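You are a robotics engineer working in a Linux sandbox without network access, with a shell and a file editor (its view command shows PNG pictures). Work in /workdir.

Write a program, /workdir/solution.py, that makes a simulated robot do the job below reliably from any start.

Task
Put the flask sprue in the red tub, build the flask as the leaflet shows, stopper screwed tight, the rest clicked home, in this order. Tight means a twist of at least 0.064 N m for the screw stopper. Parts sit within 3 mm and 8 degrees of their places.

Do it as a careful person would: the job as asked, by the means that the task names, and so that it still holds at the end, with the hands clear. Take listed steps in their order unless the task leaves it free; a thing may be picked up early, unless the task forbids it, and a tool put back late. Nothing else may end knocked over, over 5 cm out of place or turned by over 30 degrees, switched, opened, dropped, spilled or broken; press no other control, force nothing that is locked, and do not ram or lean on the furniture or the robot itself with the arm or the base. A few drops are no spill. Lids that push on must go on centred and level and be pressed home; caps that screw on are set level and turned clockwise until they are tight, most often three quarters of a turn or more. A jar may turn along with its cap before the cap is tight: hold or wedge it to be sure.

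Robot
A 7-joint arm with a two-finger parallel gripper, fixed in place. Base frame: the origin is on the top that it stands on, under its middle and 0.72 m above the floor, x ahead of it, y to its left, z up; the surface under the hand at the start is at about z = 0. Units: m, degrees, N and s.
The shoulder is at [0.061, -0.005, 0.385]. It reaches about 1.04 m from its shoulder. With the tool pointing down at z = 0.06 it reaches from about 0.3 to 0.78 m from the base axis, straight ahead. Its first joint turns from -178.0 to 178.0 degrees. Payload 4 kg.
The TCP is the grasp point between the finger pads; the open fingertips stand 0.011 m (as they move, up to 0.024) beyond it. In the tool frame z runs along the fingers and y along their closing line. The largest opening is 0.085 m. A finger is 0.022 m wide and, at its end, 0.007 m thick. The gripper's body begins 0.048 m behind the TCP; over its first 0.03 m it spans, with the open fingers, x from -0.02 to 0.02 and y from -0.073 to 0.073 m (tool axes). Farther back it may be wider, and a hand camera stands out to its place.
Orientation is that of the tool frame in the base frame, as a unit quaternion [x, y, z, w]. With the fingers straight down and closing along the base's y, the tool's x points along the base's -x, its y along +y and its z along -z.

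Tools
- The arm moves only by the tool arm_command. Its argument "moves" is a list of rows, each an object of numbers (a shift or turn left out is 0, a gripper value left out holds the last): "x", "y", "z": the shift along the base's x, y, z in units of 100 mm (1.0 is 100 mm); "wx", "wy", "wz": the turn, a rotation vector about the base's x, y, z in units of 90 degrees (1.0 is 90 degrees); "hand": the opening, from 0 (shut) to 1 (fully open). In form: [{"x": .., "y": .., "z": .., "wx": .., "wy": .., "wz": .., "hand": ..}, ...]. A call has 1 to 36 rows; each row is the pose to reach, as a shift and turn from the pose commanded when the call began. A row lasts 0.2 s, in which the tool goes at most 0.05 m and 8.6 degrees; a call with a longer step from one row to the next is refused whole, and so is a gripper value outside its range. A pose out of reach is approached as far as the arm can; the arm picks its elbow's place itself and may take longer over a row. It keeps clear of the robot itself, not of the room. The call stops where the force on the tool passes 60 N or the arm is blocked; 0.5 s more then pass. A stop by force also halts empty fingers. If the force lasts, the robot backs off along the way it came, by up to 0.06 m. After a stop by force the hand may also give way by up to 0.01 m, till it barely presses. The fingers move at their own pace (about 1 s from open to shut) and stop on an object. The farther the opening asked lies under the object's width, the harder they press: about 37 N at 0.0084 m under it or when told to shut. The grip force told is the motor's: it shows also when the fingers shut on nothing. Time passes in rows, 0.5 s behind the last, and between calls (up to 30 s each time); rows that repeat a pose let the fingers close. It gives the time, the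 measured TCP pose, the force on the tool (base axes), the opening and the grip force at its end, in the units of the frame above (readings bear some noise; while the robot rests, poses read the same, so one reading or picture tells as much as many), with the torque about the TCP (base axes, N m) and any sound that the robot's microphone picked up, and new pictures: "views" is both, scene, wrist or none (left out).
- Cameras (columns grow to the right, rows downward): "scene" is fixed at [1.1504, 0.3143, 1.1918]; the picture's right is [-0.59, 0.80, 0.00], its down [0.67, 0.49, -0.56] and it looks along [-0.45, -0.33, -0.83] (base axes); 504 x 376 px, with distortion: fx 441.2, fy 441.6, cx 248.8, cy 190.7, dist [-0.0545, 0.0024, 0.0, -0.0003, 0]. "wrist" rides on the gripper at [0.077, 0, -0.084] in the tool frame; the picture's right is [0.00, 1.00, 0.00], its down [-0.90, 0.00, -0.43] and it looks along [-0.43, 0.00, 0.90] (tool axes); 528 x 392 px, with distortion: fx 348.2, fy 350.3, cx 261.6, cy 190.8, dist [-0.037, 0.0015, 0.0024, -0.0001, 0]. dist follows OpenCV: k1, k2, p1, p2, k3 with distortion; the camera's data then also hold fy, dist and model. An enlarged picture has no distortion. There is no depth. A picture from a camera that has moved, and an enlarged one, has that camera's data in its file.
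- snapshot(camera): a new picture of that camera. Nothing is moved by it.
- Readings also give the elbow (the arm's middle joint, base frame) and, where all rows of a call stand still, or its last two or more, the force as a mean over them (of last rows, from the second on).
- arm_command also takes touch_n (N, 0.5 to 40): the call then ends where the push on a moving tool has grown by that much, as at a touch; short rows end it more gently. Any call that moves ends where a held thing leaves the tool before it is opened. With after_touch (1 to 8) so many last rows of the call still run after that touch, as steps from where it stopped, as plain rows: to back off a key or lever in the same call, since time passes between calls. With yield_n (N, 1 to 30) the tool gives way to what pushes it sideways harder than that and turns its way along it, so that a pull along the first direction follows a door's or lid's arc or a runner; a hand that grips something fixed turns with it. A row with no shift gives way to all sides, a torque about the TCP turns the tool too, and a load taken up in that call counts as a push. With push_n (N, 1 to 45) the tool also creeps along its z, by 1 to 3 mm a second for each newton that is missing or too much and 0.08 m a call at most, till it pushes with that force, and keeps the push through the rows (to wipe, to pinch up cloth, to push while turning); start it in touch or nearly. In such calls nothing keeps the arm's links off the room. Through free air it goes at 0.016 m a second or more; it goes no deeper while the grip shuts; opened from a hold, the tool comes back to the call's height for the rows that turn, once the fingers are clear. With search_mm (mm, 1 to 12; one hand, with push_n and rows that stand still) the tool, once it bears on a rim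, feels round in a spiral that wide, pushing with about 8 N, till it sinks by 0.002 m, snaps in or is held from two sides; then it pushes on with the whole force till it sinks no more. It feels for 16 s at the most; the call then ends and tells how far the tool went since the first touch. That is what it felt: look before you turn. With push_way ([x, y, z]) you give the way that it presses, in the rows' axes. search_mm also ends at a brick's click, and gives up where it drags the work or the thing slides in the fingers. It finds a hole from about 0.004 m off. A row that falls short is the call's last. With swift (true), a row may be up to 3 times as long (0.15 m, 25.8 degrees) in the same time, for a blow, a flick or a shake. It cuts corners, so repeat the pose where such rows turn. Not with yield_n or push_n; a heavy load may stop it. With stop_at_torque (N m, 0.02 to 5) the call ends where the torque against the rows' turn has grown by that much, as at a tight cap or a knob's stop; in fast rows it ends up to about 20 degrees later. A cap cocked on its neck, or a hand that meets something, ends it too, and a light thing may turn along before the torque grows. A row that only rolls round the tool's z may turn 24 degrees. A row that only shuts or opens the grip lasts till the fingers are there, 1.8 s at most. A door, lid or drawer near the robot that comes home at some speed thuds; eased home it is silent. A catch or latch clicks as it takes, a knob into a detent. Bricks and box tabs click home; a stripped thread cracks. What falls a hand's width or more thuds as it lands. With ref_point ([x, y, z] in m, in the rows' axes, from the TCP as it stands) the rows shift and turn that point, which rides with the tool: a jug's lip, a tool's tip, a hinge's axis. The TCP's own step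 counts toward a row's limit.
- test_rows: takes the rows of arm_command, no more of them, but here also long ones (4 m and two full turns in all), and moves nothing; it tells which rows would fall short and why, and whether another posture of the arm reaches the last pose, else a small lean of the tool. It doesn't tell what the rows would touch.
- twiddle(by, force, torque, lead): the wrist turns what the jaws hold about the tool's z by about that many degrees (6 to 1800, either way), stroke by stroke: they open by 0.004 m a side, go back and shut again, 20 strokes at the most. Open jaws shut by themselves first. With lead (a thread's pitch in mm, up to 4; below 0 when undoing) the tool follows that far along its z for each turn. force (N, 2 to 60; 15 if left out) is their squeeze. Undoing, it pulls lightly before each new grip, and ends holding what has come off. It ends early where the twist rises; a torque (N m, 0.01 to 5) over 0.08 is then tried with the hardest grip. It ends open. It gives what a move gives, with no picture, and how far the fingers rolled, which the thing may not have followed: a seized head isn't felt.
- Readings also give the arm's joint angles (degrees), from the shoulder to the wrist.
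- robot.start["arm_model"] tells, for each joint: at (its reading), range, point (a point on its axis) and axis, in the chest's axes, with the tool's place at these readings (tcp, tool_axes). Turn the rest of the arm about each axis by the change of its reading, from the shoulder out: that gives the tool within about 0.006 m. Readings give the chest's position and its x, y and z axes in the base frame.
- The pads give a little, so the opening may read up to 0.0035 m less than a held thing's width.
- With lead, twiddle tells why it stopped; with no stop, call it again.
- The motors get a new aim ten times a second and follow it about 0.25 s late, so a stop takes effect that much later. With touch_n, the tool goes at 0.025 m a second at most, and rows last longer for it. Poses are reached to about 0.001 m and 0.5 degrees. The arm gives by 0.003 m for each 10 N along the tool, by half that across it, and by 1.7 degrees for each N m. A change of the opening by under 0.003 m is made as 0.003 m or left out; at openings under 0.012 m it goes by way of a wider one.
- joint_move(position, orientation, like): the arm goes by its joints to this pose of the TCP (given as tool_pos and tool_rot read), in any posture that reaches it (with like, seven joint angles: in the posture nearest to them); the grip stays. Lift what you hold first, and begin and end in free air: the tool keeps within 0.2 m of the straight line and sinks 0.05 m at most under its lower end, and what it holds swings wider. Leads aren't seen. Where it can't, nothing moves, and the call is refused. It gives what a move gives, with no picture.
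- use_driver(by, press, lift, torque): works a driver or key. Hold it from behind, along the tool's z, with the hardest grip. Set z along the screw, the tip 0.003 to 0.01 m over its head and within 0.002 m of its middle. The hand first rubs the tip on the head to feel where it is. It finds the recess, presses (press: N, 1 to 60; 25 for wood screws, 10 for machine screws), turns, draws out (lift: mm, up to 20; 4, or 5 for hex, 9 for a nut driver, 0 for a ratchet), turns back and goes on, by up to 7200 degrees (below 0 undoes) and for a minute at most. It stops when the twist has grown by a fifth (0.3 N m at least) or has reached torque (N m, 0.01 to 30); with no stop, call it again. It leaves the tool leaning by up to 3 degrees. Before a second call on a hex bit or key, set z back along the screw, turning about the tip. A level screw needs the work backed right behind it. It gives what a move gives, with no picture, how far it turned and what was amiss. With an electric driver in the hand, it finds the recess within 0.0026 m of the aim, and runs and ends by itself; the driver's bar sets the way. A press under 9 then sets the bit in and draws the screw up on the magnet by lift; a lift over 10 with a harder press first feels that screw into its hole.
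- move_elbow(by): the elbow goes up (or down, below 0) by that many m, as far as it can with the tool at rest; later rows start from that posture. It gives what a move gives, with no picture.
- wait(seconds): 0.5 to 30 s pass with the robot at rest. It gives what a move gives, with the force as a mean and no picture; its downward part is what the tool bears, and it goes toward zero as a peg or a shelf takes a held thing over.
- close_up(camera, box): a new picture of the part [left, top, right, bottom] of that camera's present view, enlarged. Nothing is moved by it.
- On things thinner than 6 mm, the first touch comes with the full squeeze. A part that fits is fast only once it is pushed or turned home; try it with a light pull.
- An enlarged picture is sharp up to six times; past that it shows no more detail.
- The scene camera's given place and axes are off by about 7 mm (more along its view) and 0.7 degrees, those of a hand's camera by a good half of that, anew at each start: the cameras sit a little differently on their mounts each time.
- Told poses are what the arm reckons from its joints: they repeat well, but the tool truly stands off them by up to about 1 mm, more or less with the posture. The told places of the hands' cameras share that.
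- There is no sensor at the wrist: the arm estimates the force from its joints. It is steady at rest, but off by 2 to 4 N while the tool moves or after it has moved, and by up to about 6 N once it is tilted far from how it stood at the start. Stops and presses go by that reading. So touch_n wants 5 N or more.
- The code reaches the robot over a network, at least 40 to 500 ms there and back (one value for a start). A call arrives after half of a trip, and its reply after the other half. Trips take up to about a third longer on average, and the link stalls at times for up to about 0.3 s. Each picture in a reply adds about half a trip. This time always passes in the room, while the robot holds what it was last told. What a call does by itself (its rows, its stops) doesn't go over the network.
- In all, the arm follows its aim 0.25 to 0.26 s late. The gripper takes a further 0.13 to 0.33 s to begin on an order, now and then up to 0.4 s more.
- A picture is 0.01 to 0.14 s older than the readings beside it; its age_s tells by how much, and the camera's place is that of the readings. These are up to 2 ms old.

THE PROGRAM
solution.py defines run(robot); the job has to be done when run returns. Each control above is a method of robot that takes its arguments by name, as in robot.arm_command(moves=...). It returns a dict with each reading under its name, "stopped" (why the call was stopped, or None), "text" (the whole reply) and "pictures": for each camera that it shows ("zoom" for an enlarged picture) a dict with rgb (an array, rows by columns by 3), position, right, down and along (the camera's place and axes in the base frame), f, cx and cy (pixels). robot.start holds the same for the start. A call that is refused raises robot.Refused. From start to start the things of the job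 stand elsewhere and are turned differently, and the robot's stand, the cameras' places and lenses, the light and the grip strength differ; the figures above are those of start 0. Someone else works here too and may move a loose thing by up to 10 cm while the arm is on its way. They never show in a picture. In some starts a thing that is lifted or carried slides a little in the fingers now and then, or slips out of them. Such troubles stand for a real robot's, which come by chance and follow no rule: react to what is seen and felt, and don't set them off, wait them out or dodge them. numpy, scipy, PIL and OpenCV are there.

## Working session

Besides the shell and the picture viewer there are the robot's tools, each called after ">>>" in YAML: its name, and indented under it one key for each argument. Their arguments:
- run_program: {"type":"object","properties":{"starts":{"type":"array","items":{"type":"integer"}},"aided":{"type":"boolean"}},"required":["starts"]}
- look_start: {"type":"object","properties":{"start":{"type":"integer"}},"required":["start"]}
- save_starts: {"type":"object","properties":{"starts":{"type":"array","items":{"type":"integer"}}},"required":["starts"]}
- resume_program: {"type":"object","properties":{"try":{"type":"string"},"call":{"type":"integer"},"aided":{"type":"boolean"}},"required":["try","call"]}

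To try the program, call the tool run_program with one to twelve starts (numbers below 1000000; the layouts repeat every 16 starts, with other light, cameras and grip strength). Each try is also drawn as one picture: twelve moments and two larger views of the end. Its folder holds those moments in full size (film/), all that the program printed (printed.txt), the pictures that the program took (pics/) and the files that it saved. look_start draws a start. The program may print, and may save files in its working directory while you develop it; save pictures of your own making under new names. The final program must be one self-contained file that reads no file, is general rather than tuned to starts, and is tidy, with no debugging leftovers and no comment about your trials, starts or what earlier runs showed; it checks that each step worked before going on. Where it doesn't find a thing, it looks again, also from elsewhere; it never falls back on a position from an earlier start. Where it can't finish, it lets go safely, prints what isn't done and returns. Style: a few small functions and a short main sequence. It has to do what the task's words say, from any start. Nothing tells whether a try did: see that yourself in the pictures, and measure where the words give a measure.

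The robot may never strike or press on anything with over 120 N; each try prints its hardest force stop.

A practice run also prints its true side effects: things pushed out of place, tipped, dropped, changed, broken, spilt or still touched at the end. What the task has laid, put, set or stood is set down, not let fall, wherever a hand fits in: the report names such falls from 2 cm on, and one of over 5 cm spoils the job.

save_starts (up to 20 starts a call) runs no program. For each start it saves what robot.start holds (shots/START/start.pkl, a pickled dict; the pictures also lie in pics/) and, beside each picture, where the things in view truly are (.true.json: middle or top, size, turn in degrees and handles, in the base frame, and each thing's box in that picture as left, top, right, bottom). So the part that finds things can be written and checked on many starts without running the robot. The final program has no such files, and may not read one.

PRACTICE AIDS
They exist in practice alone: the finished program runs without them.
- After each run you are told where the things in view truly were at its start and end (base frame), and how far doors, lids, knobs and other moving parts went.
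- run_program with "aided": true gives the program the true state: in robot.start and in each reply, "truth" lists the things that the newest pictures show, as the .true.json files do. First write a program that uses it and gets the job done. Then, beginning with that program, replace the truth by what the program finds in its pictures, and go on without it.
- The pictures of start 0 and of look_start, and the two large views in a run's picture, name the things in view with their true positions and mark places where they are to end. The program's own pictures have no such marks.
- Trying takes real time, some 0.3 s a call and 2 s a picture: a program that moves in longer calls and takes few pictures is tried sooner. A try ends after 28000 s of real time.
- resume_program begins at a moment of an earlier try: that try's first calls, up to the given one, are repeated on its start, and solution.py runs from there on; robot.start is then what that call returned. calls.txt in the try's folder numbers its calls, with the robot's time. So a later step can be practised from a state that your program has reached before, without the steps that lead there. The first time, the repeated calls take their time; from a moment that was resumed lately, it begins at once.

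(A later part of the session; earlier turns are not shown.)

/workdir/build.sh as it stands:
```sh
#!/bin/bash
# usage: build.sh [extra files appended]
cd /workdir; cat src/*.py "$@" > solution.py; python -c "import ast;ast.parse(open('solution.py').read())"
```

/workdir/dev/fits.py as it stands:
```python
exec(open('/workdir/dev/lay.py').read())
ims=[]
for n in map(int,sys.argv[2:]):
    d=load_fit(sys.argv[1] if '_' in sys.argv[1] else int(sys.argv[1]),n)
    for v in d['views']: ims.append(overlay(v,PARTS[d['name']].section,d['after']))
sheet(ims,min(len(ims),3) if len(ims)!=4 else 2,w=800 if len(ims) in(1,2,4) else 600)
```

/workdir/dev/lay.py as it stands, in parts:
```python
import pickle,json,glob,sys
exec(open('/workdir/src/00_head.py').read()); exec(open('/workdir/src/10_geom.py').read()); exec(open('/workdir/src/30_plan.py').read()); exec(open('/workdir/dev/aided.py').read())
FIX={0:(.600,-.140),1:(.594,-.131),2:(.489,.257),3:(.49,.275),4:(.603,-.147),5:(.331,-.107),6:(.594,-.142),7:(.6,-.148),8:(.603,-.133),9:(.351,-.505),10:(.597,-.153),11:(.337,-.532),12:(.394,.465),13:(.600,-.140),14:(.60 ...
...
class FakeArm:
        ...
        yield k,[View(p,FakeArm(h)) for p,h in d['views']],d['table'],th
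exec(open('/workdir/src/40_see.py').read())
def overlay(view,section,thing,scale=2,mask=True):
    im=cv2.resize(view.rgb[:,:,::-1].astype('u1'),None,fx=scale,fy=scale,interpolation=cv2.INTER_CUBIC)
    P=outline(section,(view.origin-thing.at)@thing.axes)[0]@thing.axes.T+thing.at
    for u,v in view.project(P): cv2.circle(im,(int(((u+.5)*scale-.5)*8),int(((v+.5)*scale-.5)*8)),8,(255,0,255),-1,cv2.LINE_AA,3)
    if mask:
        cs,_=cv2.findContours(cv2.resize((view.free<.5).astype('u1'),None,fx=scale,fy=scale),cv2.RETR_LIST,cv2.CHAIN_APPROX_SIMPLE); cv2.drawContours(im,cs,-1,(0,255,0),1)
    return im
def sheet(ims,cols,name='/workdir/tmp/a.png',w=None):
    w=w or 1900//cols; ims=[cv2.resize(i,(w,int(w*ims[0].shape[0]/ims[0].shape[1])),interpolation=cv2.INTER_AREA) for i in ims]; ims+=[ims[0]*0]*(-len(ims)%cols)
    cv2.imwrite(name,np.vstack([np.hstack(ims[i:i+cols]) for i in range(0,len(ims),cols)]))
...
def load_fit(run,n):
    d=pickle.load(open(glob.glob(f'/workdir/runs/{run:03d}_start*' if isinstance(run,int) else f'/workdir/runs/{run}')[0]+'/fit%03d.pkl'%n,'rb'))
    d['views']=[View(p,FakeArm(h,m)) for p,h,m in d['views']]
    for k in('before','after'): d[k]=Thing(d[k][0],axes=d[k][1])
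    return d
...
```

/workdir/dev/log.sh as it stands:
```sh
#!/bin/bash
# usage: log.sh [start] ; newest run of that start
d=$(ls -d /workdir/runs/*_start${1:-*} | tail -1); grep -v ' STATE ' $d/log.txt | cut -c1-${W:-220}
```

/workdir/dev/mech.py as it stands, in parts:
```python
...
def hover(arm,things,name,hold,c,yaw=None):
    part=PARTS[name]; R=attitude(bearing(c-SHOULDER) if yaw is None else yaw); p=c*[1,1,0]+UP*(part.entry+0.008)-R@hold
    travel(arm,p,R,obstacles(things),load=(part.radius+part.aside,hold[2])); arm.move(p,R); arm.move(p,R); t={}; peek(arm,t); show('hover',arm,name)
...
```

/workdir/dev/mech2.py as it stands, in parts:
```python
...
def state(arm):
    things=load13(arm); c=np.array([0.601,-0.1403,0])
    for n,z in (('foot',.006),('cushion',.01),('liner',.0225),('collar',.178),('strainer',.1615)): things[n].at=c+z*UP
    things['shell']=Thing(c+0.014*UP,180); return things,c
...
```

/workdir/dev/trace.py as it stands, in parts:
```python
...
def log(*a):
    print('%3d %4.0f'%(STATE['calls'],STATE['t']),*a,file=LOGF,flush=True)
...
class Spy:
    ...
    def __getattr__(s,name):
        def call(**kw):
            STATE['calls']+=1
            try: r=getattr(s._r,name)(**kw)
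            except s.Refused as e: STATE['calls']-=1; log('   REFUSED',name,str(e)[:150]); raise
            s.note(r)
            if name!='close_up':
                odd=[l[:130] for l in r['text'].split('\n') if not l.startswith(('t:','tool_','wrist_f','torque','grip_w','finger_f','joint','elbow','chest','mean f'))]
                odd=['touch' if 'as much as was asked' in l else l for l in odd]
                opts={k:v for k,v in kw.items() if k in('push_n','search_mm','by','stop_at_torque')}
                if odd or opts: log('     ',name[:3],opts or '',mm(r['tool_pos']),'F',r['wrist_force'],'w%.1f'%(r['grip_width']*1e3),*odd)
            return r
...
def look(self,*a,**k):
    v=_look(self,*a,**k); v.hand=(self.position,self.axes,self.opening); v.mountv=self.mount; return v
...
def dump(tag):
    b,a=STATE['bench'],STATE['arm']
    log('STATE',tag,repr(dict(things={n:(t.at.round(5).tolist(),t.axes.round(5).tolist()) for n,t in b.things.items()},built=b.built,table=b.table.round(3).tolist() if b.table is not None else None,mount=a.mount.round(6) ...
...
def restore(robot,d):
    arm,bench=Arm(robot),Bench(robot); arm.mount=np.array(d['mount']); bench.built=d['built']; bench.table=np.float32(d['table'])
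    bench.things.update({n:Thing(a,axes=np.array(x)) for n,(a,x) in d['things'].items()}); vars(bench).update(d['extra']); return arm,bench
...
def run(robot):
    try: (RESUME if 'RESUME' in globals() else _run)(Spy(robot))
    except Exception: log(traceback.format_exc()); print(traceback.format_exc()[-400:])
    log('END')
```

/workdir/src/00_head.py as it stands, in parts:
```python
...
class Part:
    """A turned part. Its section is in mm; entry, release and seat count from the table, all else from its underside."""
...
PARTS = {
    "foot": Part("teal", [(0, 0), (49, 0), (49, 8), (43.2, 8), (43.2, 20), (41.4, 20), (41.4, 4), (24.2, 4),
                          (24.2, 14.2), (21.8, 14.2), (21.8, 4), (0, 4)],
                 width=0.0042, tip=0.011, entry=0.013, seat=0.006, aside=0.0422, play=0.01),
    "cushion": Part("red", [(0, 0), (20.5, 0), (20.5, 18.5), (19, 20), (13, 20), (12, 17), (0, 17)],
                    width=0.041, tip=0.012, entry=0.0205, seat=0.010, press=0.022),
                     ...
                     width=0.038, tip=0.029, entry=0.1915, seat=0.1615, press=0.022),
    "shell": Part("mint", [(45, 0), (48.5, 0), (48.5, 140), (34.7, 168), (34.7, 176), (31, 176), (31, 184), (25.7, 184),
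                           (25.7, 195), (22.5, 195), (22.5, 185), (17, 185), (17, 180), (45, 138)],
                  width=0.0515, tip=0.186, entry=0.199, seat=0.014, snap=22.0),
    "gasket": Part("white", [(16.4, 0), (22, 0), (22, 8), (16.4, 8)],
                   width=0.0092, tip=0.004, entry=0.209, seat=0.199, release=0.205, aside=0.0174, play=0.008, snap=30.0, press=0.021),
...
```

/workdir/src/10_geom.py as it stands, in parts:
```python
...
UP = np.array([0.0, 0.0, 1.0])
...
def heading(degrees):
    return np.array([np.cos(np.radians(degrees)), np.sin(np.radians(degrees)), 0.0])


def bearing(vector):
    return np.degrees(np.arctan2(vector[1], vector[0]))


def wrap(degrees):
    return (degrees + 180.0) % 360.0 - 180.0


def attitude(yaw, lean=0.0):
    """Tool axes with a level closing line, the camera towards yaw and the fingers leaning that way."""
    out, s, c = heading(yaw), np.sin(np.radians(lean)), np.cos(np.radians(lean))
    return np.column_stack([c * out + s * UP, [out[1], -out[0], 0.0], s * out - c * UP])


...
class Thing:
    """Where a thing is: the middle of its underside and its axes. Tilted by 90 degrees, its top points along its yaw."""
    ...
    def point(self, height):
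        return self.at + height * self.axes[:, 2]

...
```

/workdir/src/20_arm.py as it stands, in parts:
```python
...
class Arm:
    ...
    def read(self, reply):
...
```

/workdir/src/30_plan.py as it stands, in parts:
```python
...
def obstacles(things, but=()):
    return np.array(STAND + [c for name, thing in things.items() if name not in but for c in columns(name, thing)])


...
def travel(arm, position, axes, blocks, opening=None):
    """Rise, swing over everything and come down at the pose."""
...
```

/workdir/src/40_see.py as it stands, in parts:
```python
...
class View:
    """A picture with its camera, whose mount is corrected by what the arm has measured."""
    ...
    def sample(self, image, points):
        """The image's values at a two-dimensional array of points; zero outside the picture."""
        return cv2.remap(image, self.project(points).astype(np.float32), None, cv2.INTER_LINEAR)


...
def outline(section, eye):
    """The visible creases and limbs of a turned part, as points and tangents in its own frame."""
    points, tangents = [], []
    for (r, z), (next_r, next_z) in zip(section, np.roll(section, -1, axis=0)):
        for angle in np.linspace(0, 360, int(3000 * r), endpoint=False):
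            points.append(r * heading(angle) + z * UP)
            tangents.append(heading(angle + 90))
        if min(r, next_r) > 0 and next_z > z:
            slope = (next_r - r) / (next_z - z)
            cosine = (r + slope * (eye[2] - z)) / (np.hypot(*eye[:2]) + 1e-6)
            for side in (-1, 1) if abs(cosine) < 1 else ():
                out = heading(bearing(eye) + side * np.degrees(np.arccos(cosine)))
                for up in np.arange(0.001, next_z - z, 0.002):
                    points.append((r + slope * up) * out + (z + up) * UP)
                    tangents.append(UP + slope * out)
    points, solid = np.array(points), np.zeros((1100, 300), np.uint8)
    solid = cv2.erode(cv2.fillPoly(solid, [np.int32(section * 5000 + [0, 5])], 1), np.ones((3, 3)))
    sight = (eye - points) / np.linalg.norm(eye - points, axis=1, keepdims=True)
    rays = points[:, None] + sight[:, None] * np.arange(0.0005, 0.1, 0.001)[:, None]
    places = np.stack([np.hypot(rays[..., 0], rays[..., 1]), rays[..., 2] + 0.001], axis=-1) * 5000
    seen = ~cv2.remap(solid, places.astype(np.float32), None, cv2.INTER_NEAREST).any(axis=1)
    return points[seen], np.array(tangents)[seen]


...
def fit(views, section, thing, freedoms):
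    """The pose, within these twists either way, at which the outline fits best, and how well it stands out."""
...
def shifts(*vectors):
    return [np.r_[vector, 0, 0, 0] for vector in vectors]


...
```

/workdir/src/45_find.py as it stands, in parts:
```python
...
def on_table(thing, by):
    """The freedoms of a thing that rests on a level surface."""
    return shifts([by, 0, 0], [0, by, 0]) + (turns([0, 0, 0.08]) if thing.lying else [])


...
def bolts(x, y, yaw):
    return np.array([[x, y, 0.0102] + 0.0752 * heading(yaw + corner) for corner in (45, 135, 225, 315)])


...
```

View /workdir/tmp/a.png

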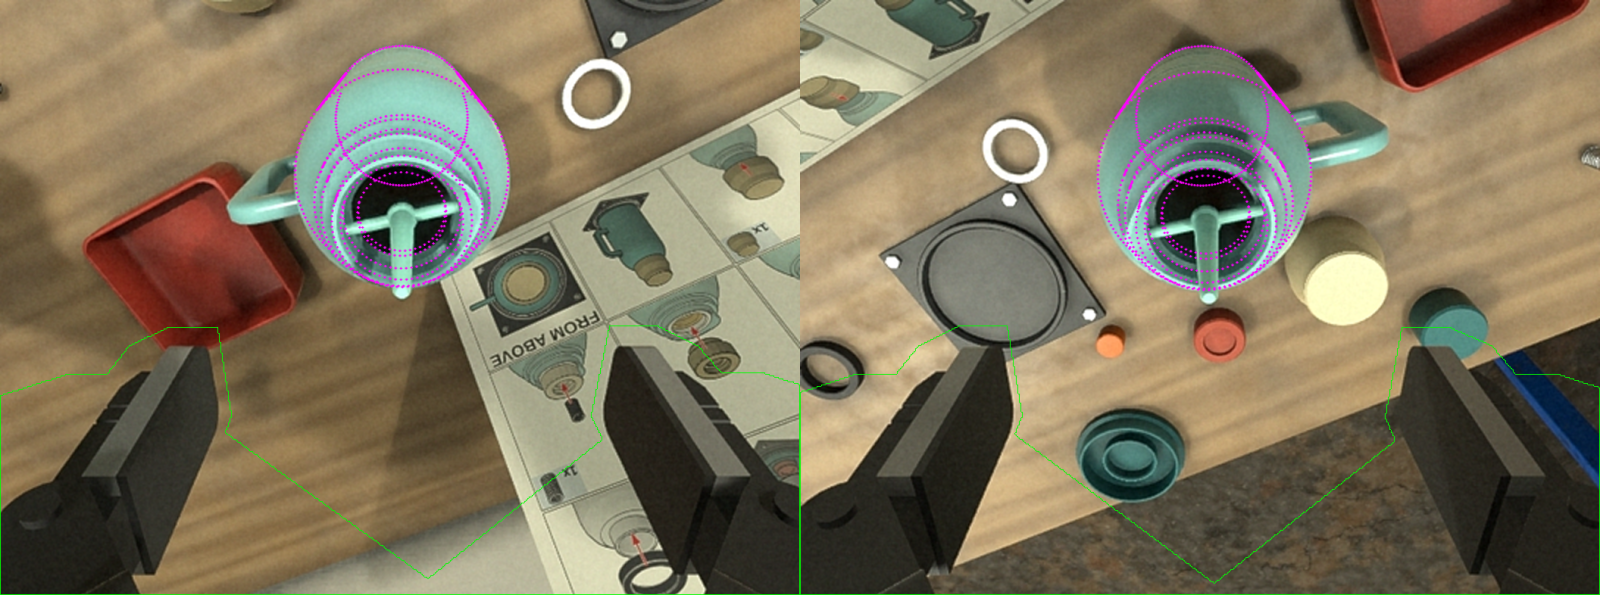

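```bash
cd /workdir && cat > dev/state.sh <<'E'
#!/bin/bash
# usage: state.sh RUNDIRGLOB TAG  -> prints "SAVED=..." and the call number
l=$(grep " STATE $2 " /workdir/runs/$1/log.txt | head -${3:-1} | tail -1); echo "# call $(echo $l | cut -d' ' -f1)" >&2; echo "SAVED=$(echo "$l" | sed 's/^[^{]*//')"
E
chmod +x dev/state.sh; sed -i 's/\[x, y, 0.0102\]/[x, y, 0.0093]/' src/45_find.py
dev/state.sh 038_start13 foot > tmp/e2.py; cat >> tmp/e2.py <<'E'
def RESUME(robot):
    arm,bench=restore(robot,SAVED); sh=bench.things['shell']; out=[]
    for k,(yaw,lean,d,z,at,size) in enumerate([(-90,90,0.09,0.14,0.178,0.075),(-90,90,0.17,0.14,0.11,0.23),(-90,60,0.07,0.23,0.185,0.07)]):
        R=attitude(yaw,lean); p=sh.at*[1,1,0]-d*heading(yaw)+z*UP
        travel(arm,p,R,obstacles(bench.things),0.085); v=arm.look(sh.point(at),size); out.append((v.picture,v.hand,v.mountv))
    pickle.dump(dict(views=out,name='shell',before=(sh.at,sh.axes),after=(sh.at,sh.axes)),open('fit100.pkl','wb'))
E
./build.sh dev/trace.py tmp/e2.py
```

```text
# call 91
```

>>> resume_program:
  try: "038_start13"
  call: 91
  aided: true

```text
start 13: the program ran to its end; ended at 189 s after 1 calls; force stops 0; side effects: none; picture: runs/039_start13/film.png
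truly, at the start (base frame, m): flask sprue middle [0.402, -0.177, 0.216], turned 165.0 degrees; flask foot middle [0.594, 0.056, 0.01], turned 74.0 degrees; liner cushion middle [0.466, -0.024, 0.01], turned 95.0 degrees; steel liner middle [0.905, -0.339, 0.085], turned 174.0 degrees; rubber collar middle [0.771, -0.139, 0.005], turned -66.0 degrees; tea strainer middle [0.943, -0.014, 0.019], turned 125.0 degrees; inner cup middle [0.303, 0.047, 0.015], turned -159.0 degrees; small flask shell middle [0.385, -0.173, 0.098], turned 165.0 degrees; neck gasket middle [0.524, -0.219, 0.004], turned 52.0 degrees; screw stopper middle [0.691, -0.058, 0.013], turned -33.0 degrees; pouring button middle [0.546, -0.057, 0.008], turned -121.0 degrees; flask cup middle [0.362, -0.041, 0.026], turned -175.0 degrees
truly, at the end (base frame, m): flask sprue middle [0.228, -0.2, 0.036], turned -133.0 degrees; red tub top [0.231, -0.195, 0.004], turned 180.0 degrees; flask foot middle [0.594, 0.056, 0.01], turned 74.0 degrees; liner cushion middle [0.466, -0.024, 0.01], turned 95.0 degrees; steel liner middle [0.905, -0.339, 0.085], turned 174.0 degrees; rubber collar middle [0.771, -0.139, 0.005], turned -66.0 degrees; tea strainer middle [0.943, -0.014, 0.019], turned 125.0 degrees; stopper spring middle [0.172, -0.03, 0.01], turned 23.0 degrees; inner cup middle [0.303, 0.047, 0.015], turned -159.0 degrees; small flask shell middle [0.385, -0.174, 0.098], turned 166.0 degrees; neck gasket middle [0.524, -0.219, 0.004], turned 52.0 degrees; screw stopper middle [0.691, -0.058, 0.013], turned -33.0 degrees; pouring button middle [0.546, -0.057, 0.008], turned -121.0 degrees; flask cup middle [0.362, -0.041, 0.026], turned -175.0 degrees; red tub middle [0.231, -0.195, 0.023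], turned 180.0 degrees; leaflet middle [0.588, -0.375, 0.133], turned -178.0 degrees
)['pictures']['scene']}
                                                                                       ~~~~~~~~~~~~~~^^^^^^^^^^^^^^^^
  File "solution.py", line 1139, in call
    if odd or opts: log('     ',name[:3],opts or '',mm(r['tool_pos']),'F',r['wrist_force'],'w%.1f'%(r['grip_width']*1e3),*odd)
                                                       ~^^^^^^^^^^^^
KeyError: 'tool_pos'
```

```bash
cd /workdir && dev/log.sh 13 | tail; python dev/fits.py 39 100
```

```text
              ~~~^^^^^^^
  File "solution.py", line 1182, in ai
    if 'wrist' not in robot.start.get('pictures',{}): robot.start['pictures']={'wrist':robot.snapshot(camera='wrist')['pictures']['wrist'],'scene':robot.snapshot(camera='scene')['pictures']['scene']}
                                                                                       ~~~~~~~~~~~~~~^^^^^^^^^^^^^^^^
  File "solution.py", line 1139, in call
    if odd or opts: log('     ',name[:3],opts or '',mm(r['tool_pos']),'F',r['wrist_force'],'w%.1f'%(r['grip_width']*1e3),*odd)
                                                       ~^^^^^^^^^^^^
KeyError: 'tool_pos'

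  1  188 ENDTraceback (most recent call last):
  File "/workdir/dev/fits.py", line 4, in <module>
    d=load_fit(sys.argv[1] if '_' in sys.argv[1] else int(sys.argv[1]),n)
  File "<string>", line 40, in load_fit
FileNotFoundError: [Errno 2] No such file or directory: '/workdir/runs/039_start13/fit100.pkl'
```

```bash
cd /workdir && sed -i "s/if name!='close_up':/if name not in('close_up','snapshot'):/; s/print(traceback.format_exc()\[-400:\])/print(traceback.format_exc().strip().split('\\\\n')[-1])/; s/except Exception: log(traceback.format_exc())/except Exception as e: log('' if isinstance(e,Trouble) else traceback.format_exc()[-1500:])/" dev/trace.py && tail -4 dev/trace.py && ./build.sh dev/trace.py tmp/e2.py
```

```text
def run(robot):
    try: (RESUME if 'RESUME' in globals() else _run)(Spy(robot))
    except Exception as e: log('' if isinstance(e,Trouble) else traceback.format_exc()[-1500:]); print(traceback.format_exc().strip().split('\n')[-1])
    log('END')
```

>>> resume_program:
  try: "038_start13"
  call: 91
  aided: true

```text
start 13: the program ran to its end; ended at 220 s after 17 calls; force stops 0; side effects: none; picture: runs/040_start13/film.png
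truly, at the start (base frame, m): flask sprue middle [0.402, -0.177, 0.216], turned 165.0 degrees; flask foot middle [0.594, 0.056, 0.01], turned 74.0 degrees; liner cushion middle [0.466, -0.024, 0.01], turned 95.0 degrees; steel liner middle [0.905, -0.339, 0.085], turned 174.0 degrees; rubber collar middle [0.771, -0.139, 0.005], turned -66.0 degrees; tea strainer middle [0.943, -0.014, 0.019], turned 125.0 degrees; inner cup middle [0.303, 0.047, 0.015], turned -159.0 degrees; small flask shell middle [0.385, -0.173, 0.098], turned 165.0 degrees; neck gasket middle [0.524, -0.219, 0.004], turned 52.0 degrees; screw stopper middle [0.691, -0.058, 0.013], turned -33.0 degrees; pouring button middle [0.546, -0.057, 0.008], turned -121.0 degrees; flask cup middle [0.362, -0.041, 0.026], turned -175.0 degrees
truly, at the end (base frame, m): flask sprue middle [0.228, -0.2, 0.036], turned -133.0 degrees; flask foot middle [0.594, 0.056, 0.01], turned 74.0 degrees; liner cushion middle [0.466, -0.024, 0.01], turned 95.0 degrees; steel liner middle [0.905, -0.339, 0.085], turned 174.0 degrees; rubber collar middle [0.771, -0.139, 0.005], turned -66.0 degrees; tea strainer middle [0.943, -0.014, 0.019], turned 125.0 degrees; inner cup middle [0.303, 0.047, 0.015], turned -159.0 degrees; small flask shell middle [0.385, -0.174, 0.098], turned 166.0 degrees; neck gasket middle [0.524, -0.219, 0.004], turned 52.0 degrees; screw stopper middle [0.691, -0.058, 0.013], turned -33.0 degrees; pouring button middle [0.546, -0.057, 0.008], turned -121.0 degrees; flask cup middle [0.362, -0.041, 0.026], turned -175.0 degrees; red tub middle [0.231, -0.195, 0.023], turned 180.0 degrees; leaflet middle [0.588, -0.375, 0.133], turned -178.0 degrees
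```

```bash
cd /workdir && dev/log.sh 13 | tail -5; cat > tmp/t.py <<'E'
exec(open('/workdir/dev/lay.py').read())
d=load_fit(40,100); sh=d['after']; sec=PARTS['shell'].section; ims=[]
for v,(r0,r1,z0,z1,S) in zip(d['views'],[(-.052,.052,.135,.205,9000),(-.095,.095,0,.205,3100)]):
    ims.append(overlay(v,sec,sh,mask=False))
    n=(v.origin-sh.at)*[1,1,0]; n/=np.linalg.norm(n); side=np.cross(UP,n)
    r,z=np.meshgrid(np.arange(r0,r1,1/S),np.arange(z1,z0,-1/S))
    D=np.linalg.norm((v.origin-sh.at)[:2]); ra=np.abs(r)
    P=sh.at*[1,1,0]+(r*np.sqrt(1-np.minimum(ra/D,.9)**2))[...,None]*side+(r*r/D)[...,None]*n+z[...,None]*UP
    im=np.ascontiguousarray(v.sample(v.rgb,P)[:,:,::-1].astype('u1'))
    for x in np.arange(np.ceil(r0/.01)*.01,r1,.01): cv2.line(im,(int((x-r0)*S),0),(int((x-r0)*S),im.shape[0]),(0,255,255),1) if S>5000 or 1 else 0; cv2.putText(im,'%d'%round(x*1e3),(int((x-r0)*S),12),0,.35,(0,0,255))
    for x in np.arange(np.ceil(z0/.01)*.01,z1,.01): cv2.line(im,(0,int((z1-x)*S)),(im.shape[1],int((z1-x)*S)),(0,255,255),1); cv2.putText(im,'%d'%round(x*1e3),(0,int((z1-x)*S)),0,.4,(0,0,255))
    for sg in(1,-1): cv2.polylines(im,[np.int32(np.c_[(sg*sec[:,0]-r0)*S,(z1-sec[:,1])*S])],True,(255,0,255),1)
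    c=np.zeros((640,940,3),np.uint8); c[:im.shape[0],:im.shape[1]]=im[:640,:940]; ims.append(c)
sheet([ims[1],ims[3],ims[0],overlay(d['views'][2],sec,sh,mask=False)],2,w=940)
E
python tmp/t.py
```

```text
 17  220 END
```

View /workdir/tmp/a.png

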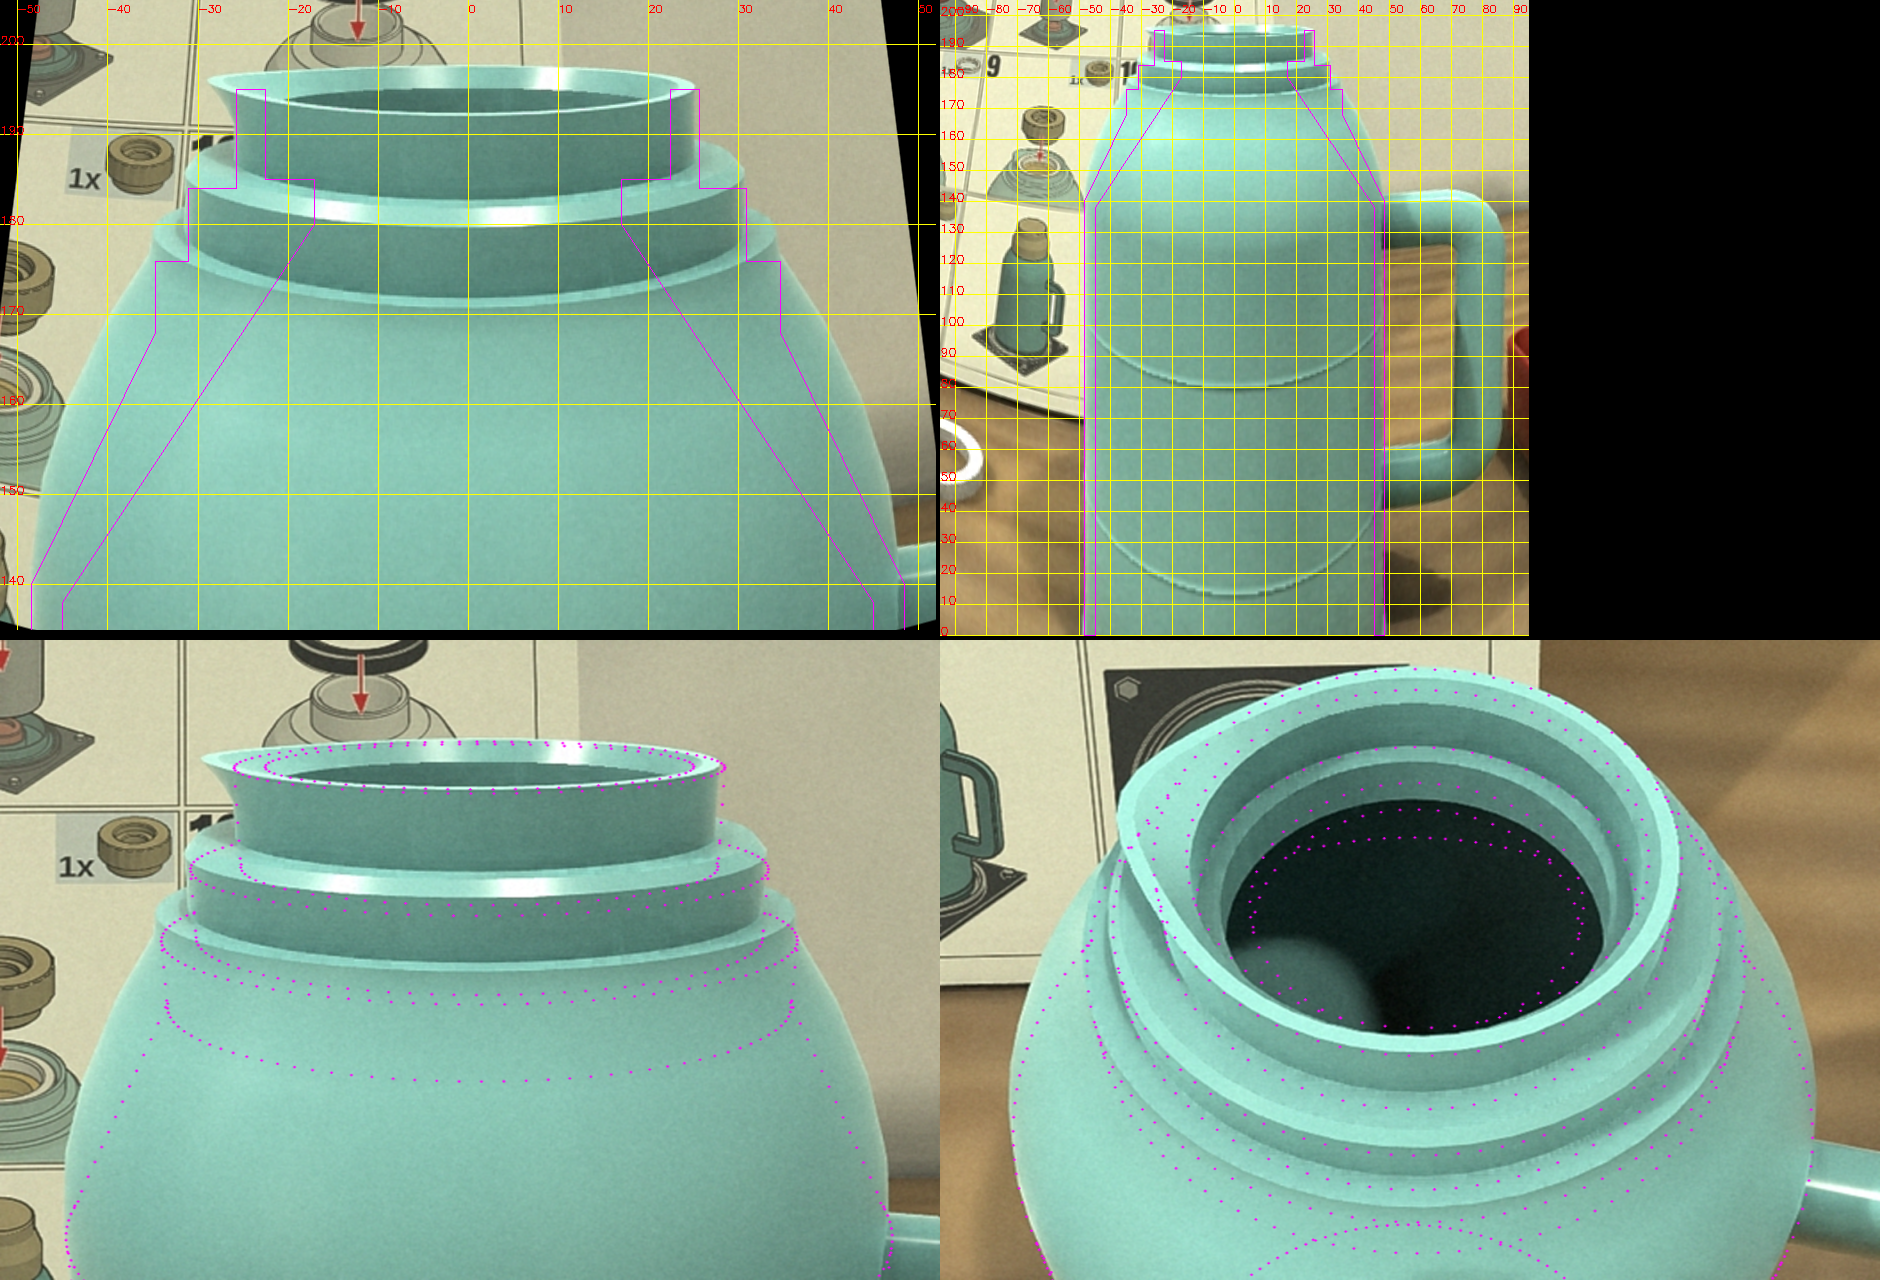

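```bash
cd /workdir && python - <<'E'
s=open('src/00_head.py').read()
a=s.index('    "shell": Part'); b=s.index('    "gasket": Part')
s=s[:a]+'''    "shell": Part("mint", [(45, 0), (48, 0), (48, 139), (46.6, 151), (44, 161), (40, 170.5), (34.4, 178.5), (31, 178.5),
                           (31, 185), (29.5, 186.5), (25.5, 186.5), (25.5, 195), (24.2, 195), (22.3, 192.5), (22.3, 185.5),
                           (20.6, 185), (20.6, 179), (31, 174), (45, 138)],
                  width=0.0515, tip=0.1875, entry=0.199, seat=0.014, snap=22.0),
'''+s[b:]
open('src/00_head.py','w').write(s)
s=open('src/40_see.py').read()
s=s.replace('''    for (r, z), (next_r, next_z) in zip(section, np.roll(section, -1, axis=0)):
        for angle in np.linspace(0, 360, int(3000 * r), endpoint=False):
''','''    for last, (r, z), (next_r, next_z) in zip(np.roll(section, 1, axis=0), section, np.roll(section, -1, axis=0)):
        bend = abs(wrap(bearing((next_r - r, next_z - z)) - bearing((r, z) - last)))
        for angle in np.linspace(0, 360, int(3000 * r) * (bend > 25), endpoint=False):
''')
s=s.replace("np.arange(0.0005, 0.1, 0.001)[:, None]","np.linspace(0.022, 0.46, 120)[:, None] ** 2")
open('src/40_see.py','w').write(s)
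E
cat > tmp/t.py <<'E'
exec(open('/workdir/dev/lay.py').read())
d=load_fit(40,100); sec=PARTS['shell'].section
sh,s=fit(d['views'],sec,d['after'],shifts(*(0.003*np.eye(3)))); print(sh.at,s)
ims=[overlay(d['views'][k],sec,sh,mask=False) for k in (0,2)]
for n in (1,8,13):
    d=load_fit(38,n); sec=PARTS[d['name']].section; th,s=fit(d['views'],sec,d['after'],d['freedoms']); print(th.at,s); ims.append(overlay(d['views'][0],sec,th,mask=False))
pic,h,at,ax=pickle.load(open(f'/workdir/runs/037_start8/hover.pkl','rb')); v=View(pic,FakeArm(h)); sec=PARTS['shell'].section
th,s=fit([v],sec,Thing(at,axes=ax),on_table(Thing(at,axes=ax),.01)); print(th.point(.185),s); ims.append(overlay(v,sec,th))
sheet(ims,3)
E
python tmp/t.py
```

```text
[ 0.40249  -0.177035  0.00072 ] 0.19935283465786985
[ 0.40220591 -0.17719829  0.        ] 0.1173220618855923
[ 0.90467692 -0.33928332  0.        ] 0.2257360551064822
[ 0.60112702 -0.13884563  0.02302873] 0.24552806356544088
[ 0.36879103 -0.04773603  0.048     ] 0.08631013794349363
```

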